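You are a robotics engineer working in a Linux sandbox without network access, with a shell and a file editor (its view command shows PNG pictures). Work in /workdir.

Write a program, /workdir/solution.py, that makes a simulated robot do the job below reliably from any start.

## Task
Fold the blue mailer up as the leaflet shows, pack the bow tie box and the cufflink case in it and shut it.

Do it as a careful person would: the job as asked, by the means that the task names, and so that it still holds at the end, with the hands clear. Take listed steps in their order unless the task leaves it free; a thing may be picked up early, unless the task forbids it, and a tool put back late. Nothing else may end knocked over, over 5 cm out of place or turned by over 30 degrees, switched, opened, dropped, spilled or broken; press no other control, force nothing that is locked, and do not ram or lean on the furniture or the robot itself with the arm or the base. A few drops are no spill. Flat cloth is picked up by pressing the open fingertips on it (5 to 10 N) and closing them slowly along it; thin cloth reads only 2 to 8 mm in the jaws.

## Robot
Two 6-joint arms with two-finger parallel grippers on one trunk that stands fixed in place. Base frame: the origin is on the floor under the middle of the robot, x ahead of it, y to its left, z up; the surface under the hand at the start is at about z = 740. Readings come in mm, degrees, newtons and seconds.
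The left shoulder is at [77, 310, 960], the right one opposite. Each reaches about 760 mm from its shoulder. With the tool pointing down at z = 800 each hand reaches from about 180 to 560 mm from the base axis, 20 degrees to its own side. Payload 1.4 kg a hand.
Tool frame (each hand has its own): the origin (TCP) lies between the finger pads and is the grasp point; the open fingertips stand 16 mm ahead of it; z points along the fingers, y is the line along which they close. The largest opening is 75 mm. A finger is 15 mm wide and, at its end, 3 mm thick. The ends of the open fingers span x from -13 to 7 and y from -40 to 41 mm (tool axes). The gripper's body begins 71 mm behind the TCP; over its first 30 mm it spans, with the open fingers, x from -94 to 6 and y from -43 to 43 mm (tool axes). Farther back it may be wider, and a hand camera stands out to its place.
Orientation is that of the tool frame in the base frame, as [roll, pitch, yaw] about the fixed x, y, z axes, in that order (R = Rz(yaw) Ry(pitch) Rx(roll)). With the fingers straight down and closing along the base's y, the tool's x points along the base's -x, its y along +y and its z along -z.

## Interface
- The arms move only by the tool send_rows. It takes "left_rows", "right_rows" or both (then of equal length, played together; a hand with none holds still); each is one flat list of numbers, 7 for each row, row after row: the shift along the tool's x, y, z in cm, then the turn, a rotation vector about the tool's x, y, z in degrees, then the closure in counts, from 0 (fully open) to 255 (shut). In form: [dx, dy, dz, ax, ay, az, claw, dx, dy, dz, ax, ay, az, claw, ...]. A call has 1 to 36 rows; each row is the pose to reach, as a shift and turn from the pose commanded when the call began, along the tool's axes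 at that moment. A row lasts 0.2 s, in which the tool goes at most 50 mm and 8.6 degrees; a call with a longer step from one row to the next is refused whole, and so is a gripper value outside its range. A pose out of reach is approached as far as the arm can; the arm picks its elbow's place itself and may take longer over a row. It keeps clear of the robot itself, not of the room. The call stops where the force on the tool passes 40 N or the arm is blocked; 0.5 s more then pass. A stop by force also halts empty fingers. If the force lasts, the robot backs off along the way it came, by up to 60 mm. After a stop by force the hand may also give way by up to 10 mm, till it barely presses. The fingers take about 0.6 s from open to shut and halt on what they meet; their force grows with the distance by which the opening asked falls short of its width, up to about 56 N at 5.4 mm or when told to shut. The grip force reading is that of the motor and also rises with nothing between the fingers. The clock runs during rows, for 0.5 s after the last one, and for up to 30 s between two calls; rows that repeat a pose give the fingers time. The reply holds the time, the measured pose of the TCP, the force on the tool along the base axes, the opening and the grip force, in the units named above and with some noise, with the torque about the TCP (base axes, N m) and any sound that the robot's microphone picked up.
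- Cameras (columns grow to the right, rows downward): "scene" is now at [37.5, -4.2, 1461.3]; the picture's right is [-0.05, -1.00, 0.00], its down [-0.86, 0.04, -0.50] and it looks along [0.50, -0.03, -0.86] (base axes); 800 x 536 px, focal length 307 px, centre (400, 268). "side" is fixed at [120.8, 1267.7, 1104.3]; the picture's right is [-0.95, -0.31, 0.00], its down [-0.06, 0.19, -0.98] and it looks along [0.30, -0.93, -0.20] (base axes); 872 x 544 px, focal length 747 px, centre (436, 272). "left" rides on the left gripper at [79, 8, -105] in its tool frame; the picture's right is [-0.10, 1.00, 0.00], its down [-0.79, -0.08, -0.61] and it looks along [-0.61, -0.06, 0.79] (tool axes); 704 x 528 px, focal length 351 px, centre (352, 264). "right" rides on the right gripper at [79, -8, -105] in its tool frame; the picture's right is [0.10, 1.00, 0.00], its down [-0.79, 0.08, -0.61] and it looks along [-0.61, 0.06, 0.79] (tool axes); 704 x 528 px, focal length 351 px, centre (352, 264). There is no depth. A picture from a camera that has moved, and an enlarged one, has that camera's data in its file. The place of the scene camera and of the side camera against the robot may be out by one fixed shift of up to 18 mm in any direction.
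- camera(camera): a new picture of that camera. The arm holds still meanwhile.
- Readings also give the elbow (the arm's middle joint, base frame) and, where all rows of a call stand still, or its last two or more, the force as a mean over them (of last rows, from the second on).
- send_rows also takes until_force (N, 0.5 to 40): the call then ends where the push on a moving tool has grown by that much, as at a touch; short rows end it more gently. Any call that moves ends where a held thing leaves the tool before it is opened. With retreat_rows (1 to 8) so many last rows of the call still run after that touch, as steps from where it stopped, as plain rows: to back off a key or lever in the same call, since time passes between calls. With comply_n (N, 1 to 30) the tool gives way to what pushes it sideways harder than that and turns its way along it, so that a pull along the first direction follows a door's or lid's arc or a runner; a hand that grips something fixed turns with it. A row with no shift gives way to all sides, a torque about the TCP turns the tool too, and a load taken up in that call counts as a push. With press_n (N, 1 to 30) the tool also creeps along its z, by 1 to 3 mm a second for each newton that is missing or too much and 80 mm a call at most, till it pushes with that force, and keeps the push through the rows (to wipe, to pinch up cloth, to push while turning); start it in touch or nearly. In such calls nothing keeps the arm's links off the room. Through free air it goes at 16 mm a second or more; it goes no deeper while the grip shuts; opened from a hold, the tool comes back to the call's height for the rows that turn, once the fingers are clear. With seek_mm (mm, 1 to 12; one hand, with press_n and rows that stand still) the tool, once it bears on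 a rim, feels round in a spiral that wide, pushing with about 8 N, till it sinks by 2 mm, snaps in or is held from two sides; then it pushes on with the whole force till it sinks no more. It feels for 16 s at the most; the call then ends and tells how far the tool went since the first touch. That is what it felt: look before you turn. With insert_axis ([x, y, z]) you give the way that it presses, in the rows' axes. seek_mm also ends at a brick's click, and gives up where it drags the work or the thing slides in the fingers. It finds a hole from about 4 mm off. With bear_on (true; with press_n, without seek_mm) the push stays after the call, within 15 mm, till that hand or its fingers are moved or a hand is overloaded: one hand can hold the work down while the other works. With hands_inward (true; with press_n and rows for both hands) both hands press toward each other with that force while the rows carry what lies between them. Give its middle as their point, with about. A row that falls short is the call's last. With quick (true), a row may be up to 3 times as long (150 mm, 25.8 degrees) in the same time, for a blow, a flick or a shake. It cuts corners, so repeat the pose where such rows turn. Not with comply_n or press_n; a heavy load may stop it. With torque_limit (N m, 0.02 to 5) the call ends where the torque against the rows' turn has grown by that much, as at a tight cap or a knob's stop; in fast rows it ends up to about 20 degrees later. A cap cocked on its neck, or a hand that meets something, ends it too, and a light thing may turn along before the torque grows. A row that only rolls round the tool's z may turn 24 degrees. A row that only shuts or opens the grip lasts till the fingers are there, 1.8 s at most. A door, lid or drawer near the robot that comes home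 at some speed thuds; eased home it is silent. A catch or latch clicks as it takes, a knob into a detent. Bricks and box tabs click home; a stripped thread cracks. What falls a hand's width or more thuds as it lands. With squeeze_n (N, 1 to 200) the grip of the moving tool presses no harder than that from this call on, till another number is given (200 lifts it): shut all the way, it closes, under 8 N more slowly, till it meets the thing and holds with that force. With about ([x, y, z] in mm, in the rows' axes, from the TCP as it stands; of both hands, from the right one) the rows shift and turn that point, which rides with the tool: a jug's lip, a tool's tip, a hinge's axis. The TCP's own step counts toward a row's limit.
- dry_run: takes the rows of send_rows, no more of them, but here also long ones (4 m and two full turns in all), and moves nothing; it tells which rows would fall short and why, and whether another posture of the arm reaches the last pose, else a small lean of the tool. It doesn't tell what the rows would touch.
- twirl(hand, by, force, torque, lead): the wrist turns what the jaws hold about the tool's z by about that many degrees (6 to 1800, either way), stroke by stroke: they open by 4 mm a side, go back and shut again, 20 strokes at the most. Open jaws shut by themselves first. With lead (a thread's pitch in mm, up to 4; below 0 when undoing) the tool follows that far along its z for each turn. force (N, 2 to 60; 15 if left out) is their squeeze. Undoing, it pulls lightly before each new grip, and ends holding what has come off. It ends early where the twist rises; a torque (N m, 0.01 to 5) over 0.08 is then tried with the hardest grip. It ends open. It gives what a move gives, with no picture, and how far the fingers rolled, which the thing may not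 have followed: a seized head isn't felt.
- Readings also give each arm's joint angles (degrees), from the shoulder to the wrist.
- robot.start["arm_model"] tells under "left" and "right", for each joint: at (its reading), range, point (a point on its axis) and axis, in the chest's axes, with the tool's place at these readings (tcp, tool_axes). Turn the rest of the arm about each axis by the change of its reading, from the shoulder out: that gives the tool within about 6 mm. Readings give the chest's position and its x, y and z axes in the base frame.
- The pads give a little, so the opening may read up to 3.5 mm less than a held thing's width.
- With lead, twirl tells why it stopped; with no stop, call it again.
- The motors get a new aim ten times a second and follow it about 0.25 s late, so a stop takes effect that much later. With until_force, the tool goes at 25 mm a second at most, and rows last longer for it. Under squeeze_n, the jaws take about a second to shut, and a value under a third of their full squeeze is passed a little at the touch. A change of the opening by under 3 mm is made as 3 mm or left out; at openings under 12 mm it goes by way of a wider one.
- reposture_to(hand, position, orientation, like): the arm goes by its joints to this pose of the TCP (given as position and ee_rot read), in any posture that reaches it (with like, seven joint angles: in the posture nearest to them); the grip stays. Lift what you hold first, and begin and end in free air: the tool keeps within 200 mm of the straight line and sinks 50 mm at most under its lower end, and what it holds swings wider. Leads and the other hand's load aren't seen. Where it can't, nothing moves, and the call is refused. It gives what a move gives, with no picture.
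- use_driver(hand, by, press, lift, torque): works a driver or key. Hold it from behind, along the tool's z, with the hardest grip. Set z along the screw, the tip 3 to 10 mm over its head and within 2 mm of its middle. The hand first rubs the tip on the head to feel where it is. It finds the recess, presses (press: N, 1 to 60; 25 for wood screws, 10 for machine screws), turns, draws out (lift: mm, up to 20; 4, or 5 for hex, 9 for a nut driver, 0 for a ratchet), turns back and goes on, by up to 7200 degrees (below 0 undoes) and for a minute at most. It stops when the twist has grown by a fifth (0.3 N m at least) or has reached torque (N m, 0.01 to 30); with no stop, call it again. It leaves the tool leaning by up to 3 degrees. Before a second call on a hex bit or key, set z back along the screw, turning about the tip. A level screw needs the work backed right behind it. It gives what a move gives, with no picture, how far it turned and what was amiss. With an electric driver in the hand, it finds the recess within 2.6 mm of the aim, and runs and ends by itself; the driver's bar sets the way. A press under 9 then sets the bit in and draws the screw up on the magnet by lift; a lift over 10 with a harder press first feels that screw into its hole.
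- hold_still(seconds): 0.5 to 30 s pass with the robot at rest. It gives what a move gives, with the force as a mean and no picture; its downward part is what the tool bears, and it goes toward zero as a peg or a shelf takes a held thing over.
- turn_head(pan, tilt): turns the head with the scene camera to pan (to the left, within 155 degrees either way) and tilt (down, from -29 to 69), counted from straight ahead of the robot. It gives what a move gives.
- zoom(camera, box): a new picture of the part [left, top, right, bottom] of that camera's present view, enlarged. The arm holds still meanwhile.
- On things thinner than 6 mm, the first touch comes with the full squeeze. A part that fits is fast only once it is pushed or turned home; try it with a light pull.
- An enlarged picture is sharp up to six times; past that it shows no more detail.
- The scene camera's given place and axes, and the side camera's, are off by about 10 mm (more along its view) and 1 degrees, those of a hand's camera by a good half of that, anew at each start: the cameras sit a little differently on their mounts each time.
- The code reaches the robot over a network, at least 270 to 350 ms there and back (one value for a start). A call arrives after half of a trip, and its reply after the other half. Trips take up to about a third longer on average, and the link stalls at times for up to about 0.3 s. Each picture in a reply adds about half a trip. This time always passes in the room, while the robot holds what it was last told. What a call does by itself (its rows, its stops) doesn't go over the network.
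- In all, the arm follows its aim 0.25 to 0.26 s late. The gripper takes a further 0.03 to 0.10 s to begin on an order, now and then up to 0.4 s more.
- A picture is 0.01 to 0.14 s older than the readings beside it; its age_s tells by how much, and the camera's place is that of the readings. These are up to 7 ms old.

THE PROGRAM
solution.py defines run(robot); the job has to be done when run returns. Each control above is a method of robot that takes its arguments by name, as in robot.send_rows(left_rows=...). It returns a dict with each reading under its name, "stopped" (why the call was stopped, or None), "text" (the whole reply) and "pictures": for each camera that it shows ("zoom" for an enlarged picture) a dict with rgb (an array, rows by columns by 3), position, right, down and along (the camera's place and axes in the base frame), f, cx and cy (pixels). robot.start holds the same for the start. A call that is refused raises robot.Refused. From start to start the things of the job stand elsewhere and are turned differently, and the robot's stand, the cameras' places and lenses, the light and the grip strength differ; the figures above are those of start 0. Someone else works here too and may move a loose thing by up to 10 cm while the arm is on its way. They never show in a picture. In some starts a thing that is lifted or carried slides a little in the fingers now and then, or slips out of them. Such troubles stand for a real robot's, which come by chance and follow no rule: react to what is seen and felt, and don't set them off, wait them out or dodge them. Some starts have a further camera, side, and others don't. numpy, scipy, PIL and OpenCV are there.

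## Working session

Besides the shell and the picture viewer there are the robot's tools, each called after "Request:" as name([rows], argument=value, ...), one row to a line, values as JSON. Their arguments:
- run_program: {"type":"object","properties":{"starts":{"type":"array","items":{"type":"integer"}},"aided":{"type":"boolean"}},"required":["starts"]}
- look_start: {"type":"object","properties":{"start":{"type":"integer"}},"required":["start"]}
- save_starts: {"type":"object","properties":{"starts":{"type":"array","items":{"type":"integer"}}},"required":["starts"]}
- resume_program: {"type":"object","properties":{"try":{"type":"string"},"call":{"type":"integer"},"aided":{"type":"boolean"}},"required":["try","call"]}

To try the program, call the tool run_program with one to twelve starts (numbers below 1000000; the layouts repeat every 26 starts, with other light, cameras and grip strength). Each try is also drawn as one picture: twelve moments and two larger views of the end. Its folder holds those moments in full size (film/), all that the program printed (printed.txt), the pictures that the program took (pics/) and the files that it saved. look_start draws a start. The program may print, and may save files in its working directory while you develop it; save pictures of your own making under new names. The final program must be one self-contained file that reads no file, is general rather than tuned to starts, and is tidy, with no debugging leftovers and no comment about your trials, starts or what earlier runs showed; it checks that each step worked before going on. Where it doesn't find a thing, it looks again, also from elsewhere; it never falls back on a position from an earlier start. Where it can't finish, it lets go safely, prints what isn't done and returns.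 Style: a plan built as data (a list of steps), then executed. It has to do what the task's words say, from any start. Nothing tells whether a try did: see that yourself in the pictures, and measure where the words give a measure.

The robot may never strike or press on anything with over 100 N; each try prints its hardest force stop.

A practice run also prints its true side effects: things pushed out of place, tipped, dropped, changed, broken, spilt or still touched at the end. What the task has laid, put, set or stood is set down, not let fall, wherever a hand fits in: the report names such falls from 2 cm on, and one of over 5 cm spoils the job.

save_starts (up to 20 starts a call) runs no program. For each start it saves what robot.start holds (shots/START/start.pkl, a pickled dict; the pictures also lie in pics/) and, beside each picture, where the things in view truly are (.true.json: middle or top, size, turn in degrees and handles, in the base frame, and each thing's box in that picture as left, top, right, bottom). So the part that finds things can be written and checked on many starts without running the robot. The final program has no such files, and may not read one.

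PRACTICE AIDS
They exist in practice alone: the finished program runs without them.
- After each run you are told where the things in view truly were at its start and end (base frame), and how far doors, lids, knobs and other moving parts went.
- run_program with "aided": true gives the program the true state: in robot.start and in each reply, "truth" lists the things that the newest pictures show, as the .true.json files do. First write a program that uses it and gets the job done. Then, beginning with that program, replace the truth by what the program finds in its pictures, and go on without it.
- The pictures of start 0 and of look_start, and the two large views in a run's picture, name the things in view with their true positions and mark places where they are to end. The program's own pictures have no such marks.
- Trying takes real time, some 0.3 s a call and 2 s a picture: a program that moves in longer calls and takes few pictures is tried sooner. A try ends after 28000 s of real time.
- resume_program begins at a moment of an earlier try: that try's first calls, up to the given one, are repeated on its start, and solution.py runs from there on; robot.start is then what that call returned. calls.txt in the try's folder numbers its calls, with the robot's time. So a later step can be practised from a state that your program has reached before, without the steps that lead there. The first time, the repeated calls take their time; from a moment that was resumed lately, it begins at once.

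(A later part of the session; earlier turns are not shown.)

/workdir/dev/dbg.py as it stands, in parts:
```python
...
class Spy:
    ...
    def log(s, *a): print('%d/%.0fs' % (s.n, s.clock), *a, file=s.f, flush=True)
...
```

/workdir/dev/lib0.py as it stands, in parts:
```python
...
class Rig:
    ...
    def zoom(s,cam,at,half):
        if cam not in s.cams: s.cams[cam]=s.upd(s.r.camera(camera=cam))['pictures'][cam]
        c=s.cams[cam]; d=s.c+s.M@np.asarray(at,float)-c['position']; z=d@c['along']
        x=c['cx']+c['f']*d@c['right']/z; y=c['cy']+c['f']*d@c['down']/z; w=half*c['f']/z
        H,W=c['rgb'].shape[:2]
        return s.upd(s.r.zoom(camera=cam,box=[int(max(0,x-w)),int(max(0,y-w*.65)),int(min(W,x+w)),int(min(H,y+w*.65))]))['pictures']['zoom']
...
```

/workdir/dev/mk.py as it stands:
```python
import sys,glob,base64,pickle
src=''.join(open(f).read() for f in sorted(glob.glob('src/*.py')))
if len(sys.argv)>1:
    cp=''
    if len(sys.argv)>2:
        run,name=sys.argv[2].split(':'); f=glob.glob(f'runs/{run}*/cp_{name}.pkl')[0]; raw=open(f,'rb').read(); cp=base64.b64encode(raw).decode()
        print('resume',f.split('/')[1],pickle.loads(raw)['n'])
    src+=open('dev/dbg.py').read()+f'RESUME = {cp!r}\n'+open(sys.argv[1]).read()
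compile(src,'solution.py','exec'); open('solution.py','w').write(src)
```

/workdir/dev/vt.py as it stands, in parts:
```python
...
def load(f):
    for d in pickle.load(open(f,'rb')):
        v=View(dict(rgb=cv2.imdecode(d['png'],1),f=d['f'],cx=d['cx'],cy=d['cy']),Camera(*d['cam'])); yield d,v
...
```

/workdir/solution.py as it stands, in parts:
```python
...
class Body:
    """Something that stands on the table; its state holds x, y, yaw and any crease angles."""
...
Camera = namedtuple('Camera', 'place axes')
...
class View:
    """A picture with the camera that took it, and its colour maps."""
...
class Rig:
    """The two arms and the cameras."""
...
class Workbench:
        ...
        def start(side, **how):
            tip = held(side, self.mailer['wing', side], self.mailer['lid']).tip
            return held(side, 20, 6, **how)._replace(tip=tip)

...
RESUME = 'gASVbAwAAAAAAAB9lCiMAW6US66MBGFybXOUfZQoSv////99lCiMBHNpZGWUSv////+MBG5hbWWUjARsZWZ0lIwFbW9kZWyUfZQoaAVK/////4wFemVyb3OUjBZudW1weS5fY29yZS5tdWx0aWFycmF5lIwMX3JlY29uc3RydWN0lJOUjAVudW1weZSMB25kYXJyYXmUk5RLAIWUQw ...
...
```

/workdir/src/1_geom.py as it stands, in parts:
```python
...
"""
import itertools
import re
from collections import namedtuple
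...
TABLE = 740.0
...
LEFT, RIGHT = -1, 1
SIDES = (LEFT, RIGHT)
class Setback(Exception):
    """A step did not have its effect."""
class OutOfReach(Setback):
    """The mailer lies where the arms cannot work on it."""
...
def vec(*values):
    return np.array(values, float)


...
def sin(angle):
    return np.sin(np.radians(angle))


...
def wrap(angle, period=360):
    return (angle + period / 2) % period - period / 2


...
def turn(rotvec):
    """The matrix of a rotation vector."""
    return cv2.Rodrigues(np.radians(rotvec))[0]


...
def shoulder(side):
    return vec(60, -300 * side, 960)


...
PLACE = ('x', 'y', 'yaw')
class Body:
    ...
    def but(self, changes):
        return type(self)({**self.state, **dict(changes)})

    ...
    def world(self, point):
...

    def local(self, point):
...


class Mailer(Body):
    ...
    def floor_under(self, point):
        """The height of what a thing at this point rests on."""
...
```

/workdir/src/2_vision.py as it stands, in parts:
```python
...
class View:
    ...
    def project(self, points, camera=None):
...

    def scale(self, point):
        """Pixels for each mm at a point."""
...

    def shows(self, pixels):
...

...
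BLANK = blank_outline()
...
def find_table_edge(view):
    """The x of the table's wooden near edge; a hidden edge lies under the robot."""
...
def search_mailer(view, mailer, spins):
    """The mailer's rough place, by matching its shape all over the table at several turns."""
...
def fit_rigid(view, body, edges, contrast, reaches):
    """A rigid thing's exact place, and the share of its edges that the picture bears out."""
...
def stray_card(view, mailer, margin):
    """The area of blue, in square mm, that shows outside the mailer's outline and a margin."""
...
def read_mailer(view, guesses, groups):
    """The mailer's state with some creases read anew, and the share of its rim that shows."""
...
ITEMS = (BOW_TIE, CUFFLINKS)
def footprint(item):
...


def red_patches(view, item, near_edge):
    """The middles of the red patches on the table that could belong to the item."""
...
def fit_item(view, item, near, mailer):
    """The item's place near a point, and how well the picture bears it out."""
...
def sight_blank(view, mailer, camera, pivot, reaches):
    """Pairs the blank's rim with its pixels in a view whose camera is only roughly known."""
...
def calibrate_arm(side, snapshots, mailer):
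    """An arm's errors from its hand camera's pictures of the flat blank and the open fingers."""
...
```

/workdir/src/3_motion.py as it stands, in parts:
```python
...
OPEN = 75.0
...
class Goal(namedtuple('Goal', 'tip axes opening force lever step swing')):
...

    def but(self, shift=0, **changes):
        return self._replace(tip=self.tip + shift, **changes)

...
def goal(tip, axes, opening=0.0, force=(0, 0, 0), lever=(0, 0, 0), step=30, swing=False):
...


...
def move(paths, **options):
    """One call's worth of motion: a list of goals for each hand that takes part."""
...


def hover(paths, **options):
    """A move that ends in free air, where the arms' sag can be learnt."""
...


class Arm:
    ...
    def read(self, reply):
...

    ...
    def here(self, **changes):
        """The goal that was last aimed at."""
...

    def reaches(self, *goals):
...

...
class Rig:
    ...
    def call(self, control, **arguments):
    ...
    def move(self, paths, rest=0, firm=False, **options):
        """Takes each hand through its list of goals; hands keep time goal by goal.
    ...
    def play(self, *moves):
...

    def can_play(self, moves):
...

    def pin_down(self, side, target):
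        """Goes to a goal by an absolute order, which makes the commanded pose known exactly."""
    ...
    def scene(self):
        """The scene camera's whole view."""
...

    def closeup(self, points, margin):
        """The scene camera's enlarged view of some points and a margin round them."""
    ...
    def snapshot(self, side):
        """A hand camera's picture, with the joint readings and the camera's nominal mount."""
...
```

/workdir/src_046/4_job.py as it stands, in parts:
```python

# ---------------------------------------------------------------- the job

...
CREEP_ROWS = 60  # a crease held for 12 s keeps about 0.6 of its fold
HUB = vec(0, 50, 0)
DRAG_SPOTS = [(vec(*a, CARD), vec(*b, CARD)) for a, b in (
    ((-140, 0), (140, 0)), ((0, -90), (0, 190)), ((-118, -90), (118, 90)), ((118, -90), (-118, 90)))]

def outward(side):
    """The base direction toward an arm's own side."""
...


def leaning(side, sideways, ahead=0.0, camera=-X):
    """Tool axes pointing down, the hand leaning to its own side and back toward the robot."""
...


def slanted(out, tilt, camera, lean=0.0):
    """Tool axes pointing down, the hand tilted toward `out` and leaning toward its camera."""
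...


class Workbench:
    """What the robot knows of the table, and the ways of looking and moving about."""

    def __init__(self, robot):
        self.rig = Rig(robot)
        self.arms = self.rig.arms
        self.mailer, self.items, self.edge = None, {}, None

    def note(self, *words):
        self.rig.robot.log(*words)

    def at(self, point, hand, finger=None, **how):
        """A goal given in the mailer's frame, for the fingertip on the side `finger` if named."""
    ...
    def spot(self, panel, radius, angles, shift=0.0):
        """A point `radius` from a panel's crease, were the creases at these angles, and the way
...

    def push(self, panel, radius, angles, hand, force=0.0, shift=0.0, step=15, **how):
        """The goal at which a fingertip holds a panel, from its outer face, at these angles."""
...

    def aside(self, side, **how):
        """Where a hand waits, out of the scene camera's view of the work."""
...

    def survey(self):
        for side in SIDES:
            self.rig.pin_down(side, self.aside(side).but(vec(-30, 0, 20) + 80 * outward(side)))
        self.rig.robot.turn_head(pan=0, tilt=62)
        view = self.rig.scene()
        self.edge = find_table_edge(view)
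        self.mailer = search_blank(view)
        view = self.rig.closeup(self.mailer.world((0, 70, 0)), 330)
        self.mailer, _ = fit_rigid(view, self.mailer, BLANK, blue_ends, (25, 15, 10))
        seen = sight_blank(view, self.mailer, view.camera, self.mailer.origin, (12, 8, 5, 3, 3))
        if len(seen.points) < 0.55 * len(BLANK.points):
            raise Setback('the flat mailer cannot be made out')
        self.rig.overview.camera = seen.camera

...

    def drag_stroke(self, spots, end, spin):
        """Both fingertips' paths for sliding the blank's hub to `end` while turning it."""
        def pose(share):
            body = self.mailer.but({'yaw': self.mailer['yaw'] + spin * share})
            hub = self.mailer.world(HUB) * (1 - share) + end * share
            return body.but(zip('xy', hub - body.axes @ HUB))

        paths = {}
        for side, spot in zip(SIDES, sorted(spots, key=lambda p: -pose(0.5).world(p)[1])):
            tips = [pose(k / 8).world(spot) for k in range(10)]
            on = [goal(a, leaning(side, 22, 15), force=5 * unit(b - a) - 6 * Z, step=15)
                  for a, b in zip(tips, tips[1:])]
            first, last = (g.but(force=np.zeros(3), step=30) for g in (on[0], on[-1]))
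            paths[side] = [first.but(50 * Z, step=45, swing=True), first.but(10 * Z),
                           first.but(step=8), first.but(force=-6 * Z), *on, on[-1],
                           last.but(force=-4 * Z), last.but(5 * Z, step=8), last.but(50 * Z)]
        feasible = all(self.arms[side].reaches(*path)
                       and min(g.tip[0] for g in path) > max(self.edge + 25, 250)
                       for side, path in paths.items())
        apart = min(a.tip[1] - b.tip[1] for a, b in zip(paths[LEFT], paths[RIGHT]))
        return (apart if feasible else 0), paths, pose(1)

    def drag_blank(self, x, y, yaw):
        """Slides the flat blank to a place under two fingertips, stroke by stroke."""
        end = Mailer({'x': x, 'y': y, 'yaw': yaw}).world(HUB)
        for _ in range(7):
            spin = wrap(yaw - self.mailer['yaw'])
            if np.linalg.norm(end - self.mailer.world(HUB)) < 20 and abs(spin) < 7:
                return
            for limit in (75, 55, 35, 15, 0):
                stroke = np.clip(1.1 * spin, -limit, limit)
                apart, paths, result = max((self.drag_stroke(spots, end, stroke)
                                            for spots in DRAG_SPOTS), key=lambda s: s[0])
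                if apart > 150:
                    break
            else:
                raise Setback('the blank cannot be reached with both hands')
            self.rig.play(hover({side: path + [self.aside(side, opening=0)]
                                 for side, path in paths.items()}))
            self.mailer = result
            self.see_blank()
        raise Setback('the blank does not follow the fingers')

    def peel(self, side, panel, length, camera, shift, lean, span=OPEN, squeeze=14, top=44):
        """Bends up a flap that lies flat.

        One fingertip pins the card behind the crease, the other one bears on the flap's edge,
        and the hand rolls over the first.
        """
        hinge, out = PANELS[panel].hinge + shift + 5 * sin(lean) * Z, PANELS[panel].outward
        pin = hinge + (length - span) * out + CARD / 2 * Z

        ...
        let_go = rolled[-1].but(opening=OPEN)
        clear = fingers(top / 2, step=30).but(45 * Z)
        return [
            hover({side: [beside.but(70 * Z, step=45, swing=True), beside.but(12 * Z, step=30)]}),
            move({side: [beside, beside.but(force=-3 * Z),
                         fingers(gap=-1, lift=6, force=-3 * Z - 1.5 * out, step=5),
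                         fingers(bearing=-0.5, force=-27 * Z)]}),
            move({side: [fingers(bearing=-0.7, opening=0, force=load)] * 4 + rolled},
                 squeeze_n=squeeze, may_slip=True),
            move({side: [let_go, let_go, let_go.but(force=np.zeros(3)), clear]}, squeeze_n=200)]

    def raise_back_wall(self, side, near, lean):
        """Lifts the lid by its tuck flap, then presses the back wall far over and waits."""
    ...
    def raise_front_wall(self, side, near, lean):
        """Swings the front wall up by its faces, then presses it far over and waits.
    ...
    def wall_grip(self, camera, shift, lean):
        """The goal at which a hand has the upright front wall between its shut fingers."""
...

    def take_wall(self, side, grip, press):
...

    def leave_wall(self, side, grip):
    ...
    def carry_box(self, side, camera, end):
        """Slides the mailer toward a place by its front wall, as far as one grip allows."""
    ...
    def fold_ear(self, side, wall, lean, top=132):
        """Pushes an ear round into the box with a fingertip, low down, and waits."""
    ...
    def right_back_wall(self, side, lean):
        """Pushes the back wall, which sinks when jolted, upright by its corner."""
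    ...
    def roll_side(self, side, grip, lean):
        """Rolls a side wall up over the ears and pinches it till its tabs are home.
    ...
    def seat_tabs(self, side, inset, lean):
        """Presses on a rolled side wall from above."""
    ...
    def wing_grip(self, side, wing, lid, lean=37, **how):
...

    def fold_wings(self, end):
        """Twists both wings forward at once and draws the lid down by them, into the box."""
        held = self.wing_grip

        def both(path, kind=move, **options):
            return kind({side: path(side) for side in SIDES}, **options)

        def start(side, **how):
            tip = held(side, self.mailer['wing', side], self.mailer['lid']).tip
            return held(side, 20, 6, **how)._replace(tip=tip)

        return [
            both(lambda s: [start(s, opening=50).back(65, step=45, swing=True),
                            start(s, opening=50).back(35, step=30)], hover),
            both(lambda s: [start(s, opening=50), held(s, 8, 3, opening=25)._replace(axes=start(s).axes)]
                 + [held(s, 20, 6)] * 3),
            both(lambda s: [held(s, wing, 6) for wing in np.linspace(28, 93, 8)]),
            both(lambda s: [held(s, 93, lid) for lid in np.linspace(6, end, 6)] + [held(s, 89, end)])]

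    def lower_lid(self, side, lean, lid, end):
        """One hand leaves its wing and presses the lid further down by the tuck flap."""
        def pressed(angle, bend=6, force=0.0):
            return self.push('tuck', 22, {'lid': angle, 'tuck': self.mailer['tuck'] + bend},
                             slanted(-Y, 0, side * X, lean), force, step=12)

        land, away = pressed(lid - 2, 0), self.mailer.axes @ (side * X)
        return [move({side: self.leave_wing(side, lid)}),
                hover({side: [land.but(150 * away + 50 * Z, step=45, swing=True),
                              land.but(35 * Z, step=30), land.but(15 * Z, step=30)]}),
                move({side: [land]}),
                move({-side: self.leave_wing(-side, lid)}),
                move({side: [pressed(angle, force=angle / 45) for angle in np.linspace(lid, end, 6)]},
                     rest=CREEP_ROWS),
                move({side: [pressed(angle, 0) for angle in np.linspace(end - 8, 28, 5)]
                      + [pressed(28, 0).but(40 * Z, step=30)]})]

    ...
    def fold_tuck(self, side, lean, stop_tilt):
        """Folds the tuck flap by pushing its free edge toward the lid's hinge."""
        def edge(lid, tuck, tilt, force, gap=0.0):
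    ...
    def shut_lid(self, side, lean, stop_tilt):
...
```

```bash
cd /workdir && python3 - <<'E'
s=open('src/4_job.py').read()
s=s.replace('# ---------------------------------------------------------------- the job','# ---------------------------------------------------------------- manoeuvres')
s=s.replace('''    """What the robot knows of the table, and the ways of looking and moving about."""''','''    """What the robot knows of the table, and the manoeuvres, each built as a list of moves."""''')
s=s.replace('''    def note(self, *words):
        self.rig.robot.log(*words)

''','')
s=s.replace('''        self.mailer, self.items, self.edge = None, {}, None
''','''        self.mailer, self.edge = None, None
''')
a=s.index('    def survey('); b=s.index('    def drag_stroke(')
s=s[:a]+s[b:]
a=s.index('    def drag_blank('); b=s.index('    def peel(')
s=s[:a]+s[b:]
s=s.replace(', may_slip=True','')
s=s.replace("((0, -90), (0, 190)), ((-118","((0, -45), (0, 200)), ((-118")
# wings from any start
a=s.index('    def fold_wings('); b=s.index('    def lower_lid(')
s=s[:a]+'''    def fold_wings(self, end):
        """Twists both wings forward at once and draws the lid down by them, into the box."""
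        def both(path, kind=move):
            return kind({side: path(side) for side in SIDES})

        def taken(side):
            return self.wing_grip(side, max(self.mailer['wing', side], 20), lid)

        def around(side):
            lying = self.wing_grip(side, self.mailer['wing', side], self.mailer['lid'])
            return taken(side).but(tip=lying.tip, opening=50)

        def closing(side):
            return taken(side).but(0.6 * (around(side).tip - taken(side).tip), opening=25)

        lid = max(self.mailer['lid'], 6)
        return [
            both(lambda s: [around(s).back(65, step=45, swing=True), around(s).back(35, step=30)], hover),
            both(lambda s: [around(s), closing(s)] + [taken(s)] * 3),
            both(lambda s: [self.wing_grip(s, wing, lid) for wing in
                            np.linspace(max(self.mailer['wing', s], 20), 93, 9)[1:]]),
            both(lambda s: [self.wing_grip(s, 93, angle) for angle in np.linspace(lid, end, 6)]
                 + [self.wing_grip(s, 89, end)])]

'''+s[b:]
s=s.replace("def but(self, shift=0, **changes)","XX")
s+='''
    def press_lid(self, side, lean):
        """Presses the lid home near its front edge."""
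        def pressed(angle, force=0.0):
            return self.push('lid', 100, {'lid': angle}, slanted(-Y, 0, side * X, lean), force, step=10)

        above = pressed(self.mailer['lid'] - 6)
        return [hover({side: [above.but(70 * Z, step=45, swing=True), above.but(10 * Z, step=30)]}),
                move({side: [above, pressed(85, 3), pressed(89, 5)]}, rest=CREEP_ROWS),
                move({side: [pressed(85), pressed(70).but(50 * Z, step=30)]})]

    def grasps(self, side, body, lengthwise):
        """Goals for taking an item, each with the hand's axes and height once the item is level."""
        to_arm = (shoulder(side) - body.origin) @ body.axes
        for tilt, lean, sign in itertools.product((0, 8, 15), (5, 15, -5, 25), SIDES):
            camera, across = (sign * Y, X) if lengthwise else (sign * X, Y)
            across = across * np.sign(across @ to_arm)
            height = 6 + 25 * sin(tilt)
            tip = body.world((0, 0, height + self.mailer.floor_under(body.origin)))
            yield (goal(tip, body.axes @ slanted(across, tilt, camera, lean), step=10),
                   slanted(across, 0, camera, lean), height)

    def reach_for(self, side, grasp):
        above = grasp.but(opening=OPEN, step=45)
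        return [hover({side: [above.but(125 * Z, swing=True), above.but(70 * Z)]}, rest=1)]

    def pick_up(self, side, grasp, width):
        around = grasp.but(opening=min(width + 20, OPEN))
        return [move({side: [around.but(32 * Z, step=25)]}, firm=True, rest=1),
                move({side: [around]}, firm=True),
                move({side: [grasp]}, firm=True, rest=5, squeeze_n=ITEM_SQUEEZE)]

    def set_down(self, side, way, place, width):
        """Carries an item along some goals to its place, sets it down and lets go."""
        around = place.but(opening=min(width + 9, OPEN), step=20)
        return [move({side: way + [place.but(30 * Z, step=20)]}, firm=True, rest=1, carrying=True),
                move({side: [place.but(26 * Z)]}, firm=True, rest=1, carrying=True),
                move({side: [place.but(6 * Z), place.but(force=-2 * Z, step=5)]}, firm=True,
                     carrying=True),
                move({side: [around] * 3}, firm=True, squeeze_n=200),
                move({side: [around.but(20 * Z), around.but(110 * Z, step=40)]})]
'''
s=s.replace("HUB = vec(0, 50, 0)","ITEM_SQUEEZE = 12\nHUB = vec(0, 50, 0)")
open('src/4_moves.py','w').write(s)
s=open('src/3_motion.py').read()
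s=s.replace("return self._replace(tip=self.tip + shift, **changes)","return self._replace(**{'tip': self.tip + shift, **changes})")
open('src/3_motion.py','w').write(s)
E
rm src/4_job.py
cat > src/5_job.py <<'E'


# ---------------------------------------------------------------- the job

FACING = {'x': 424, 'y': 0, 'yaw': -90}
LEANS = (0, 8, 16, 24, 32)
ROLLED = {'outer': 90, 'top': 86, 'inner': 93}
ARCHED = {'outer': 50, 'top': 54, 'inner': 40}
WINGS = tuple(('wing', side) for side in SIDES)


def on_side(angles, side):
    return {(name, side): angle for name, angle in angles.items()}


class Job(Workbench):
    """The actions of the plan, the looks that follow them, and the tests of their effect."""

    def __init__(self, robot):
        super().__init__(robot)
        self.lid_side, self.items = None, {}
        self.calibrated, self.clicks = set(), {side: 0 for side in SIDES}
        self.groups, self.outcomes = [], []

    # -- looking

    def expect(self, groups, *outcomes):
        """Notes for the next look which creases may move, and the states they may end in."""
        self.groups, self.outcomes = groups, [self.mailer.but(angles) for angles in outcomes]

    def look(self):
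        """Takes the hands aside and reads the mailer's place and the creases that may have moved."""
        self.rig.play(hover({side: [self.aside(side)] for side in SIDES}))
        guesses = self.outcomes + [self.mailer]
        for margin in (45, 200, 45):
            corners = np.vstack([corners for guess in guesses for corners in guess.corners()])
            view = self.rig.closeup(corners, margin)
            found, share = read_mailer(view, guesses, self.groups)
            if share > 0.7 and view.shows(view.project(found.world((0, 0, 0)))):
                self.mailer = found
                if any('lid' in group for group in self.groups):
                    self.look_from_side()
                return self.expect([])
            guesses = [guess.but({key: found[key] for key in PLACE}) for guess in guesses]
        raise Setback('the mailer cannot be made out')

    def look_from_side(self):
        """Reads the lid and its tuck flap in a hand camera, which sees them in profile."""
        for side in (RIGHT, LEFT):
            pose = self.at(vec(235 * side, -10, 70), slanted(-Y, 0, side * X, 22), opening=OPEN,
                           step=45, swing=True)
            if self.arms[side].reaches(pose):
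                self.rig.play(hover({side: [pose]}, rest=1))
                found, share = read_mailer(self.rig.snapshot(side).view, [self.mailer],
                                           [('lid', 'tuck')])
                self.rig.play(hover({side: [self.aside(side)]}))
                if share > 0.6:
                    self.mailer = self.mailer.but({key: found[key] for key in ('lid', 'tuck')})
                    return

    def find_item(self, item):
        """Looks for an item where it was last, then over the whole table."""
        places = [(vec(self.edge + 260, y * item.side, TABLE), 270) for y in (-380, 0, 380)]
        if item in self.items:
            places.insert(0, (self.items.pop(item).origin, 130))
        for point, margin in places:
            for near in red_patches(self.rig.closeup(point, margin), item, self.edge):
                body, share = fit_item(self.rig.closeup(near, 90), item, near, self.mailer)
                if share > 0.55:
                    self.items[item] = body
                    return
        raise Setback(f'the {item.name} is not in view')

    def sight_item(self, item, side):
        """Corrects an item's place by the camera of the hand above it."""
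        view, before = self.rig.snapshot(side).view, self.items[item]
        for near in red_patches(view, item, self.edge):
            body, share = fit_item(view, item, near, self.mailer)
            if share > 0.55 and np.linalg.norm(body.origin - before.origin) < 15 \
                    and abs(wrap(body['yaw'] - before['yaw'], 180)) < 12:
                return body.but({'yaw': before['yaw'] + wrap(body['yaw'] - before['yaw'], 180)})
        raise Setback(f'the {item.name} is no longer where it was')

    # -- acting

    def perform(self, candidates):
        """Plays the first list of moves that the arms can follow, if the mailer is still there."""
        moves = next(filter(self.rig.can_play, candidates), None)
        if moves is None:
            raise OutOfReach('the work is out of reach')
        self.rig.play(moves[0])
        view = self.rig.closeup(np.vstack(self.mailer.corners()), 100)
        if stray_card(view, self.mailer, 12) > 900:
            raise Setback('the mailer is no longer as it was seen')
        self.rig.play(*moves[1:])

    def withdraw(self):
        """Lets go of any card, draws both hands back along their fingers and takes them aside."""
        for side, arm in self.arms.items():
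            opening = min(arm.width + 20, OPEN) if arm.width > 1.5 else 0
            free = arm.here(opening=opening, force=np.zeros(3), step=20)
            ways = [[free, free, free.back(back), free.back(back).but(up * Z, step=30)]
                    for back, up in ((50, 70), (30, 40), (0, 40), (0, 0))]
            for way in ways:
                with contextlib.suppress(Setback):
                    self.rig.play(move({side: way}, squeeze_n=200))
                    break
        for side in SIDES:
            with contextlib.suppress(Setback):
                self.rig.play(move({side: [self.aside(side)]}))
            self.rig.pin_down(side, self.aside(side))

    def survey(self):
        """Finds the table's edge and the flat blank, and corrects the scene camera's place by it."""
        for side in SIDES:
            self.rig.pin_down(side, self.aside(side).but(vec(-30, 0, 20) + 80 * outward(side)))
        for pan, tilt in ((0, 62), (0, 50), (20, 62), (-20, 62)):
            self.rig.call('turn_head', pan=pan, tilt=tilt)
            self.rig.overview = None
            view = self.rig.scene()
            self.edge = find_table_edge(view)
            with contextlib.suppress(Setback):
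                blank = search_mailer(view, Mailer({'x': 400}), range(0, 360, 3))
                view = self.rig.closeup(np.vstack(blank.corners()), 45)
                blank, _ = fit_rigid(view, blank, BLANK, blue_ends, (25, 15, 10))
                seen = sight_blank(view, blank, view.camera, blank.origin, (12, 8, 5, 3, 3))
                if len(seen.points) > 0.55 * len(BLANK.points):
                    self.mailer, self.rig.overview.camera = blank, seen.camera
                    self.lid_side = LEFT if abs(wrap(blank['yaw'])) < 90 else RIGHT
                    return

    def calibrate(self, side):
        """Learns the arm's errors from hand camera pictures of the flat blank."""
        before, away, snapshots = self.mailer, outward(side), []
        middle = before.world((0, 40, 0))
        middle = vec(np.clip(middle[0], 380, 450), np.clip(middle[1], -80, 80), TABLE)
        for offset, axes in ((vec(-30, 0, 130) + 150 * away, leaning(side, 10, 0)),
                             (vec(-90, 0, 70) + 40 * away, leaning(side, 5, 28)),
                             (vec(-20, 0, 60) - 10 * away, leaning(side, 30, 12)),
                             (vec(-80, 0, 100) + 70 * away, leaning(side, 0, -10, -X - 0.6 * away)),
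                             (vec(20, 0, 60) + 130 * away, leaning(side, 25, 5, away)),
                             (vec(-40, 0, 70) + 200 * away, leaning(side, 40, 0, away - X))):
            pose = goal(middle + offset, axes, OPEN, step=45, swing=True)
            if self.arms[side].reaches(pose):
                self.rig.play(hover({side: [pose]}, rest=1))
                snapshots.append(self.rig.snapshot(side))
        self.look()
        if np.abs(self.mailer.world(BLANK.points) - before.world(BLANK.points)).max() > 2:
            raise Setback('the mailer was moved while it served as a target')
        self.arms[side].model = calibrate_arm(side, snapshots, self.mailer)
        self.calibrated.add(side)

    def transfer(self, item, lengthwise, point, cameras):
        """Takes an item to a point, where the hand camera is to face one of these ways."""
        body, width = self.items[item], item.size[0 if lengthwise else 1]
        side = item.side if abs(body['y']) < 140 else LEFT if body['y'] > 0 else RIGHT
        high = max(self.mailer.floor_under(p) for p in (point, body.origin)) and self.mailer['back'] > 45
        lift = (95 if high else 45) * Z

        def carrying(grasp, place):
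            gate = place.but(lift + 170 * outward(side) - 15 * X, step=35, swing=True)
            way = [gate, place.but(lift - 15 * X, step=30)] if high and abs(body['y']) > 140 else []
            return [grasp.but(15 * Z), grasp.but(lift, step=25), *way,
                    place.but(lift, step=35, swing=True)]

        for camera, (index, (grasp, hand, height)) in itertools.product(
                cameras, enumerate(self.grasps(side, body, lengthwise))):
            spin = np.degrees(np.arctan2(*camera[1::-1]) - np.arctan2(*hand[1::-1, 0]))
            place = goal(point + (height + self.mailer.floor_under(point)) * Z,
                         turn(spin * Z) @ hand, step=10)
            if self.rig.can_play(self.reach_for(side, grasp) + self.pick_up(side, grasp, width)
                                 + self.set_down(side, carrying(grasp, place), place, width)):
                break
        else:
            raise Setback(f'the {item.name} is out of reach')
        self.rig.play(*self.reach_for(side, grasp))
        grasp = list(self.grasps(side, self.sight_item(item, side), lengthwise))[index][0]
        self.rig.play(*self.pick_up(side, grasp, width))
        if abs(self.arms[side].width - width) > 6:
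            raise Setback(f'the {item.name} is not between the fingers')
        self.items[item] = body.but(zip('xy', point))
        try:
            self.rig.play(*self.set_down(side, carrying(grasp, place), place, width))
        except Setback:
            arm = self.arms[side]
            if arm.opening == 0 and abs(arm.width - width) < 6:
                up = arm.here().but((grasp.tip + lift - arm.tip) * Z)
                way = [up, grasp.but(lift, step=35, swing=True)]
                self.rig.play(*self.set_down(side, way, grasp, width))
            raise

    def park(self, item):
        """Moves an item to the side of the table, clear of the blank and the hands."""
        side = LEFT if self.items[item]['y'] > 0 else RIGHT
        point = vec(max(self.edge + 80, 370), 0, TABLE) + 465 * outward(side)
        first = -X if item.lengthwise else outward(side)
        self.transfer(item, False, point, [turn(a * Z) @ first for a in (0, 30, -30, 60, -60, 90, -90)])

    def pack(self, item):
        point = self.mailer.world((item.berth, 0, 0))
        self.transfer(item, item.lengthwise, point, [self.mailer.axes @ X * np.sign(item.berth)])

    def layout(self):
        """Where the flat blank is to lie: across the table, with its lid toward one arm."""
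        return Mailer({'x': np.clip(self.edge + 85, 400, 430), 'y': 100 * self.lid_side,
                       'yaw': 90 + 90 * self.lid_side})

    def drag_blank(self):
        """Slides the flat blank toward its place under two fingertips, by one stroke."""
        end = self.layout()
        for limit in (75, 55, 35, 15, 0):
            spin = np.clip(1.1 * wrap(end['yaw'] - self.mailer['yaw']), -limit, limit)
            apart, paths, result = max((self.drag_stroke(spots, end.world(HUB), spin)
                                        for spots in DRAG_SPOTS), key=lambda stroke: stroke[0])
            if apart > 150:
                self.expect([], result.state)
                return self.perform([[hover({side: path[:2] for side, path in paths.items()}),
                                      move({side: path[2:] for side, path in paths.items()})]])
        raise Setback('the blank cannot be reached with both hands')

    def bend_up(self, panel):
        side, length, inset, squeeze = (self.lid_side, 61, 30, 14) if panel == 'tuck' \
            else (-self.lid_side, 67, 40, 18)
        near = self.lid_side * X
        self.expect([(panel,)], {panel: 18})
        self.perform(self.peel(side, panel, length, near, inset * near, lean, squeeze=squeeze)
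                     for lean in LEANS)

    def raise_back(self):
        self.expect([('back',), ('tuck',)] + [(('back ear', s),) for s in SIDES], {'back': 86})
        self.perform(self.raise_back_wall(self.lid_side, self.lid_side * X, lean) for lean in LEANS)

    def raise_front(self):
        self.expect([('back',), ('front',)] + [(('front ear', s),) for s in SIDES], {'front': 85})
        self.perform(self.raise_front_wall(-self.lid_side, self.lid_side * X, lean) for lean in LEANS)

    def face_robot(self):
        """Slides the mailer by its front wall toward the place where it is finished."""
        side = RIGHT if (self.mailer.axes @ Y)[1] >= 0 else LEFT
        _, moves, result = max((self.carry_box(side, sign * X, FACING) for sign in (side, -side)),
                               key=lambda way: way[0])
        self.expect([] if self.clicks[LEFT] else [('back',), ('front',)], result.state)
        self.perform([moves] if moves else [])

    @contextlib.contextmanager
    def held_by(self, side):
        """While this lasts, one hand holds the mailer down by its front wall."""
        grip = self.wall_grip(side * X, 50 * side * X, 30)
        self.perform([self.take_wall(side, grip, 15)])
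        yield grip
        self.rig.play(*self.leave_wall(side, grip))

    def fold_ears(self, side):
        ears = [(wall + ' ear', side) for wall in ('front', 'back')]
        self.expect([('back',), ('front',)] + [(ear,) for ear in ears], dict.fromkeys(ears, 84))
        with self.held_by(-side):
            for wall, ear in zip(('front', 'back'), ears):
                if self.mailer[ear] < 70:
                    self.perform(self.fold_ear(side, wall, lean) for lean in LEANS)
                    self.mailer = self.mailer.but({ear: 84})

    def roll_in(self, side):
        chain = [(name, side) for name in ROLLED]
        inside = {'front': 89, 'back': 90, ('front ear', side): 89, ('back ear', side): 89}
        self.expect([('back',)] + [(name,) for name in chain],
                    on_side(ROLLED, side) | inside, on_side(ARCHED, side))
        before = self.rig.clicks
        with self.held_by(-side) as grip:
            if self.mailer['back'] < 87:
                self.perform(self.right_back_wall(side, lean) for lean in (0, 6, 12))
                self.mailer = self.mailer.but({'back': 88})
            self.perform(self.roll_side(side, grip, lean) for lean in (25, 20, 15))
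        self.clicks[side] += self.rig.clicks - before

    def click_in(self, side):
        before = self.rig.clicks
        self.expect([], on_side(ROLLED, side))
        self.perform(self.seat_tabs(side, 0, lean) for lean in (5, 10))
        self.clicks[side] += self.rig.clicks - before

    def tuck_wings(self):
        self.expect([('lid',)] + [(wing,) for wing in WINGS],
                    {'lid': 52, **dict.fromkeys(WINGS, 88)}, {'lid': 14, **dict.fromkeys(WINGS, 52)})
        self.perform(self.fold_wings(39) + self.lower_lid(RIGHT, lean, 39, 70) for lean in (25, 15, 35))

    def bend_tuck(self):
        self.expect([('lid', 'tuck')], {'lid': 46, 'tuck': 72})
        self.perform(self.fold_tuck(RIGHT, lean, tilt) for lean in (30, 25, 35) for tilt in (0, 8, 16))

    def shut(self):
        self.expect([('lid', 'tuck')], {'lid': 90, 'tuck': 89})
        if self.tuck_inside():
            self.perform(self.press_lid(RIGHT, lean) for lean in (10, 20))
        else:
            self.perform(self.shut_lid(RIGHT, lean, tilt) for lean in (30, 25, 35) for tilt in (0, 8, 16))

    # -- testing

    def parked(self, item):
        if item not in self.items:
            self.find_item(item)
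        body = self.items[item]
        return abs(body['y']) > 430 and np.linalg.norm((body.origin - shoulder(item.side))[:2]) < 450

    def packed(self, item):
        if item not in self.items:
            self.find_item(item)
        corners = self.items[item].world(np.pad(footprint(item), ((0, 0), (0, 1))))
        u, v, _ = self.mailer.local(corners).T
        return np.abs(u).max() < 85 and v.min() > -50 and v.max() < 60 \
            and abs(u.mean() - item.berth) < 6

    def laid_out(self):
        end = self.layout()
        return np.linalg.norm(end.world(HUB) - self.mailer.world(HUB)) < 20 \
            and abs(wrap(end['yaw'] - self.mailer['yaw'])) < 7

    def facing(self):
        x, y, yaw = (self.mailer[key] - FACING[key] for key in PLACE)
        return abs(x) < 11 and abs(y) < 20 and abs(wrap(yaw)) < 6

    def folded(self, angle, *creases):
        return all(self.mailer[crease] >= angle for crease in creases)

    def tuck_inside(self):
        _, v, z = self.spot('tuck', 61, {})[0]
        return v > -62 and z < 60


Step = namedtuple('Step', 'what action done needs tries', defaults=((), 4))


def make_plan(job):
    """The steps in their order. A step's needs are earlier steps that have to hold for it."""
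    def step(what, action, done, *args, **how):
        return Step(what, functools.partial(action, *args), done, **how)

    def sided(make):
        return [make(side, job.arms[side].name) for side in SIDES]

    def ears_step(side, name):
        return step(f'fold the {name} ears in', job.fold_ears,
                    lambda: job.folded(70, ('front ear', side), ('back ear', side)), side, needs=[face])

    def side_steps(side, name):
        roll = step(f'roll the {name} side wall in', job.roll_in,
                    lambda: job.folded(75, ('outer', side), ('inner', side)), side, needs=[face])
        return [roll, step(f'click the {name} tabs home', job.click_in,
                           lambda: job.clicks[side] >= 2, side, needs=[roll])]

    face = step('turn the mailer to face the robot', job.face_robot, job.facing, tries=6)
    wings = step('fold the wings into the box', job.tuck_wings,
                 lambda: job.folded(72, *WINGS) and job.folded(30, 'lid'), needs=[face])
    tuck = step('fold the tuck flap', job.bend_tuck,
                lambda: job.tuck_inside() or job.folded(55, 'tuck') and job.mailer['lid'] < 57,
                needs=[wings])
    return [
        step('find the flat mailer', job.survey, lambda: job.mailer is not None, tries=2),
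        *sided(lambda side, name: step(f'check the {name} arm against its camera', job.calibrate,
                                       lambda: side in job.calibrated, side)),
        *(step(f'move the {item.name} out of the way', job.park,
               functools.partial(job.parked, item), item, tries=5) for item in ITEMS),
        step('lay the blank out between the hands', job.drag_blank, job.laid_out, tries=8),
        step('bend up the front wall', job.bend_up, lambda: job.folded(11, 'front'), 'front'),
        step('bend up the tuck flap', job.bend_up, lambda: job.folded(10, 'tuck'), 'tuck'),
        step('raise the back wall', job.raise_back, lambda: job.folded(70, 'back')),
        step('raise the front wall', job.raise_front, lambda: job.folded(72, 'front')),
        face,
        *sided(ears_step),
        *itertools.chain(*sided(side_steps)),
        *(step(f'pack the {item.name}', job.pack, functools.partial(job.packed, item), item,
               needs=[face], tries=5) for item in ITEMS),
        wings,
        tuck,
        step('shut the lid', job.shut, lambda: job.tuck_inside() and job.folded(85, 'lid'),
             needs=[tuck]),
    ]


def carry_out(job, step):
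    """Tries a step until its effect is seen; tells whether it was."""
    for attempt in range(step.tries + 1):
        try:
            if step.done():
                return True
            if attempt == step.tries or not all(carry_out(job, need) for need in step.needs):
                return False
            try:
                step.action()
            except Setback as setback:
                print(f'{step.what}: {setback}')
                job.withdraw()
            job.look()
            for item in job.handled:
                job.find_item(item)
        except Setback as setback:
            print(f'{step.what}: {setback}')
    return False


def run(robot):
    job = Job(robot)
    plan = make_plan(job)
    for index, step in enumerate(plan):
        if not carry_out(job, step):
            print('Not done:', '; '.join(left.what for left in plan[index:]))
            return
    print('The mailer is folded, packed and shut.')
E
python3 - <<'E'
import re
p='/workdir/src/1_geom.py'; s=open(p).read()
s=s.replace('import itertools\n','import contextlib\nimport functools\nimport itertools\n'); open(p,'w').write(s)
p='/workdir/src/5_job.py'; s=open(p).read()
s=s.replace('''            for item in job.handled:
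                job.find_item(item)
''','')
s=s.replace("self.lid_side, self.items = None, {}","self.lid_side, self.items, self.unsure = None, {}, set(ITEMS)")
s=s.replace('''        if item not in self.items:
            self.find_item(item)
        body = self.items[item]
''','''        body = self.item(item)
''').replace('''        if item not in self.items:
            self.find_item(item)
        corners = self.items[item].world(''','''        corners = self.item(item).world(''')
s=s.replace('''    def find_item(self, item):
        """Looks for an item where it was last, then over the whole table."""
''','''    def item(self, item):
        """An item's place. If in doubt, it is sought where it was last, then all over the table."""
        if item not in self.unsure:
            return self.items[item]
''').replace("self.items.pop(item).origin","self.items[item].origin").replace('''                    self.items[item] = body
                    return
''','''                    self.items[item] = body
                    self.unsure.remove(item)
                    return body
''').replace('''        self.rig.play(hover({side: [self.aside(side)] for side in SIDES}))
        guesses''','''        self.rig.play(hover({side: [self.aside(side)] for side in SIDES}))
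        self.unsure = set(ITEMS)
        guesses''').replace("body, width = self.items[item], item.size","body, width = self.item(item), item.size").replace("side = LEFT if self.items[item]['y'] > 0","side = LEFT if self.item(item)['y'] > 0")
open(p,'w').write(s)
E
```

```text
(no output)
```

```bash
cd /workdir && python3 - <<'E'
p='/workdir/src/5_job.py'; s=open(p).read()
s=s.replace('''    for attempt in range(step.tries + 1):
        try:
            if step.done():
                return True
            if attempt == step.tries or not all(carry_out(job, need) for need in step.needs):
                return False
            try:
                step.action()
            except Setback as setback:
                print(f'{step.what}: {setback}')
                job.withdraw()
            job.look()
        except Setback as setback:
            print(f'{step.what}: {setback}')
    return False
''','''    for attempt in range(step.tries + 1):
        try:
            if job.mailer and not job.up_to_date:
                job.look()
            if step.done():
                return True
            if attempt == step.tries or not all(carry_out(job, need) for need in step.needs):
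                return False
            job.up_to_date = False
            step.action()
        except Setback as setback:
            print(f'{step.what}: {setback}')
            job.withdraw()
    return False
''').replace("self.groups, self.outcomes = [], []","self.groups, self.outcomes, self.up_to_date = [], [], False").replace("                return self.expect([])\n","                self.up_to_date = True\n                return self.expect([])\n")
open(p,'w').write(s)
E
cat > dev/dbg.py <<'E'


# ================================================================ development only
import pickle, base64, time, traceback
np.set_printoptions(precision=1, suppress=True, linewidth=200)
SPY = None
def print(*a): SPY.log('PRINT', *a)
class Spy:
    def __init__(s, robot, n=0):
        s.r = robot; s.start = robot.start; s.Refused = robot.Refused; s.n = n; s.f = open('log.txt', 'w'); s.T = {}; s.now = {}; s.snaps = []; s.clock = 0; s.views = []; s.side = None; s.hasside = 'side' in robot.start.get('pictures', {}) or n > 0; s.note(robot.start)
    def log(s, *a): s.f.write('%d/%.0fs ' % (s.n, s.clock) + ' '.join(map(str, a)) + '\n'); s.f.flush()
    def note(s, r):
        s.clock = r.get('clock', s.clock)
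        if r.get('truth'):
            s.now = {t['name'].replace('blue mailer', '').strip(): t for t in r['truth']}; s.T.update(s.now)
        s.last = r
        for l in r['text'].split('\n'):
            if l.startswith(('stopped', 'sound', 'heard')) or 'out of reach' in l: s.log('   !!', l[:170])
    def __getattr__(s, name):
        def call(**k):
            r = getattr(s.r, name)(**k); s.n += 1; s.note(r); return r
        return call
def short(k):
    if isinstance(k, tuple): return 'lr'[k[1] > 0] + short(k[0])
    return {'lid': 'L', 'front': 'F', 'back': 'B', 'tuck': 'T'}.get(k) or ''.join(w[0] for w in k.split())
def true_angles(T):
    out = {}
    for k, v in T.items():
        if 'now' not in v: continue
        w = k.split(); s = {'left': LEFT, 'right': RIGHT}.get(w[0]); n = ' '.join(w[1:] if s else w)
        n = {'front wall': 'front', 'back wall': 'back', 'tuck flap': 'tuck', 'lid wing': 'wing', 'outer wall': 'outer', 'wall top': 'top', 'inner wall': 'inner'}.get(n, n)
        out[(n, s) if s else n] = v['now']
    return out
def state(job, tag, *sides):
    s = job.rig.robot; m = job.mailer; only = getattr(job, 'only', None)
    t = ' '.join('%s=%.0f' % (short(k), v) for k, v in true_angles(s.now).items() if abs(v) > 2 and (not only or short(k) in only))
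    for n in ('', 'bow tie box', 'cufflink case'):
        T = s.now.get(n)
        if T and (n == '' or only and 'items' in only): t += ' %s%s y%.0f t%s' % (n[:3] or 'M', vec(*T['centre']), T['yaw'], T['tilt'])
    for side in sides:
        a = job.arms[side]; t = '%s%s F%s w%.1f ' % (a.name[0], m.local(a.tip), (a.push @ m.axes).round(), a.width) + t
    s.log(tag, t)
def add_snap(tag, rgb):
    s = SPY; im = cv2.resize(rgb[:, :, ::-1], (450, 300), interpolation=cv2.INTER_AREA); im = ((im / 255.) ** 0.7 * 255).astype(np.uint8)
    cv2.putText(im, '%d %s' % (s.n, tag), (5, 20), 0, 0.6, (0, 255, 255), 2); cv2.imwrite('snap_%03d.jpg' % s.n, im)
def snap(job, tag, cam='side', at=(0, 0, 60), r=140):
    s = job.rig.robot; p = job.mailer.world(at)
    if cam == 'side' and s.hasside:
        if s.side is None:
            try: s.side = View(s.camera(camera='side')['pictures']['side'])
            except Exception: s.hasside = False; return snap(job, tag, cam, at, r)
        c = s.side; h = vec(1.3, .87) * r * c.scale(p); m = np.clip(c.project(p), h, c.size - h)
        v = View(s.zoom(camera='side', box=[int(x) for x in (*(m - h), *(m + h))])['pictures']['zoom'])
    else: v = job.rig.closeup(p, r)
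    add_snap(tag, v.rgb)
def keep(kind, v, **k):
    pickle.dump(dict(kind=kind, n=SPY.n, png=cv2.imencode('.jpg', v.rgb, [1, 97])[1], f=v.focal, cx=v.centre[0] + .5, cy=v.centre[1] + .5, cam=tuple(v.camera), truth=dict(SPY.now), **k), open('view_%03d.pkl' % SPY.n, 'wb'))
_read = read_mailer
def read_mailer(view, guesses, groups):
    t = time.process_time(); m, share = _read(view, guesses, groups); T = SPY.now.get(''); A = true_angles(SPY.now); keys = sum(groups, ())
    SPY.log('  see %.2f %s' % (share, vec(*(m[k] for k in PLACE))), 'err %s t%s' % (vec(m['x'] - T['centre'][0], m['y'] - T['centre'][1], wrap(m['yaw'] - T['yaw'])), T['tilt']) if T else '',
            ' '.join('%s=%.0f/%s' % (short(k), m[k], '%.0f' % A[k] if k in A else '?') for k in keys), ' '.join('%s!%.0f/%.0f' % (short(k), m[k], a) for k, a in A.items() if k not in keys and abs(a - m[k]) > 6))
    keep('mailer', view, guesses=[g.state for g in guesses], groups=groups, found=m.state); add_snap('see', view.rgb)
    return m, share
_fit_item = fit_item
def fit_item(view, item, near, mailer):
    b, share = _fit_item(view, item, near, mailer); T = SPY.now.get(item.name); M = SPY.T.get('')
    if b: SPY.log('  item %s %.2f %s' % (item.name[:3], share, vec(*(b[k] for k in PLACE))), 'err %s z%.0f t%s' % (vec(b['x'] - T['centre'][0], b['y'] - T['centre'][1], wrap(b['yaw'] - T['yaw'], 180)), T['centre'][2], T['tilt']) if T else '', 'uv %s' % mailer.local(b.origin)[:2] if mailer.floor_under(b.origin) else '')
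    keep('item', view, item=item.name, near=near, mailer=mailer.state)
    return b, share
_stray = stray_card
def stray_card(view, mailer, margin):
    a = _stray(view, mailer, margin)
    if margin > 5 and a > 250: SPY.log('  stray %.0f' % a); add_snap('stray', view.rgb)
    return a
def checkpoint(job, name):
    s = job.rig.robot; o = job.rig.overview
    d = dict(n=s.n, index=name, arms={k: dict(vars(a), model=dict(vars(a.model))) for k, a in job.arms.items()}, cam=tuple(o.camera), f=o.focal, c=o.centre, size=o.size,
             mailer=job.mailer.state, items={k.name: v.state for k, v in job.items.items()},
             rest={k: v for k, v in vars(job).items() if k not in ('rig', 'arms', 'mailer', 'items', 'unsure', 'only', 'shots')})
    pickle.dump(d, open('cp_%s.pkl' % name, 'wb'))
def begin(robot):
    global SPY
    d = pickle.loads(base64.b64decode(RESUME)) if RESUME else None
    SPY = spy = Spy(robot, d['n'] if d else 0)
    if d and 'left_joint angles' not in robot.start: spy.start = spy.hold_still(seconds=0.5)
    job = Job(spy); job.first = 0
    if d:
        for k, a in job.arms.items():
            m = d['arms'][k].pop('model'); vars(a).update(d['arms'][k]); a.strain = np.zeros(6); vars(a.model).update(m)
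        job.rig.overview = View(dict(rgb=np.zeros((d['size'][1], d['size'][0], 3), np.uint8), f=d['f'], cx=d['c'][0] + .5, cy=d['c'][1] + .5), Camera(*d['cam']))
        job.mailer = Mailer(d['mailer']); job.items = {i: Body(d['items'][i.name]) for i in ITEMS if i.name in d['items']}; vars(job).update(d['rest']); job.first = d.get('index', 0)
    return job
def trace(job, steps, snaps):
    """log the hands after each contact move in these plan steps; snaps: {step: (at, r)}"""
    play = Rig.play
    def traced(rig, *moves):
        for m in moves:
            play(rig, m)
            if job.step in steps and not m.free:
                state(job, '    .', *m.paths)
                if job.step in snaps: snap(job, 'step %d' % job.step, *snaps[job.step])
    Rig.play = traced
def drive(job, stop=99, only=None):
    plan = make_plan(job)
    for i, step in list(enumerate(plan))[job.first:stop]:
        if only and i not in only: continue
        job.step = i; SPY.log('[%d] %s' % (i, step.what))
        try: ok = carry_out(job, step)
        except Exception: SPY.log('CRASH', traceback.format_exc()[-900:]); return
        if not ok: SPY.log('FAILED', i); return
        checkpoint(job, i + 1)
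    SPY.log('DONE')
E
cat > dev/x.py <<'E'
def run(robot):
    j=begin(robot); j.only=('items',); j.first=0; j.clicks={-1:2,1:2}; j.calibrated={-1,1}; j.up_to_date=False
    j.mailer=j.mailer.but({'back':91,'front':89.3,'lid':-1,'tuck':16})
    trace(j,(16,17),{})
    snaps=Job.set_down
    def sd(self,side,way,place,width):
        return snaps(self,side,way,place,width)
    play=Rig.play
    def pl(rig,*moves):
        for m in moves:
            play(rig,m)
            if j.step in (16,17) and not m.free and abs(j.mailer.local(j.arms[list(m.paths)[0]].tip)[0])<90 and m.options.get('firm'): snap(j,'pack','side',(0,0,90),150)
    Rig.play=pl
    drive(j,18,only=(3,4,16,17))
E
python3 dev/mk.py dev/x.py 040:box; python3 - <<'E'
G={}; exec(open('/workdir/solution.py').read(),G)
import pickle
class R: start=pickle.load(open('/workdir/shots/4/start.pkl','rb'))
for i,s in enumerate(G['make_plan'](G['Job'](R))): print(i,s.what)
E
cat > dev/m.py <<'E'
"""montage of snaps: m.py RUNDIR [first last | list]"""
import sys,glob,cv2,numpy as np
d=glob.glob(f'runs/{sys.argv[1]}*')[0]; fs=sorted(glob.glob(d+'/snap_*.jpg')); a=[int(x) for x in sys.argv[2:]]
n=lambda f:int(f[-7:-4])
if len(a)==2: fs=[f for f in fs if a[0]<=n(f)<=a[1]]
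elif a: fs=[f for f in fs if n(f) in a]
L=[cv2.imread(f) for f in fs[:16]]; c=4 if len(L)>9 else 3; L+=[0*L[0]]*(-len(L)%c)
cv2.imwrite('view/s.png',np.vstack([np.hstack(L[i:i+c]) for i in range(0,len(L),c)]))
E
cat > dev/show.sh <<'E'
n=${1:-$(ls runs | tail -1 | cut -c1-3)}
for d in runs/${n}*; do echo $d; cut -c1-200 $d/log.txt; tail -4 $d/printed.txt | cut -c1-300; done
E
```

```text
resume 040_start4 156
0 find the flat mailer
1 check the left arm against its camera
2 check the right arm against its camera
3 move the bow tie box out of the way
4 move the cufflink case out of the way
5 lay the blank out between the hands
6 bend up the front wall
7 bend up the tuck flap
8 raise the back wall
9 raise the front wall
10 turn the mailer to face the robot
11 fold the left ears in
12 fold the right ears in
13 roll the left side wall in
14 click the left tabs home
15 roll the right side wall in
16 click the right tabs home
17 pack the bow tie box
18 pack the cufflink case
19 fold the wings into the box
20 fold the tuck flap
21 shut the lid
```

```bash
cd /workdir && cat > dev/x.py <<'E'
def run(robot):
    j=begin(robot); j.only=('items',); j.first=0; j.clicks={-1:2,1:2}; j.calibrated={-1,1}; j.up_to_date=False
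    j.mailer=j.mailer.but({'back':91,'front':89.3,'lid':-1,'tuck':16})
    trace(j,(17,18),{})
    play=Rig.play
    def pl(rig,*moves):
        for m in moves:
            play(rig,m)
            if j.step in (17,18) and not m.free and abs(j.mailer.local(j.arms[list(m.paths)[0]].tip)[0])<90 and m.options.get('firm'): snap(j,'pack','side',(0,0,90),150)
    Rig.play=pl
    drive(j,only=(3,4,17,18,19,20,21))
E
python3 dev/mk.py dev/x.py 040:box
```

```text
resume 040_start4 156
```

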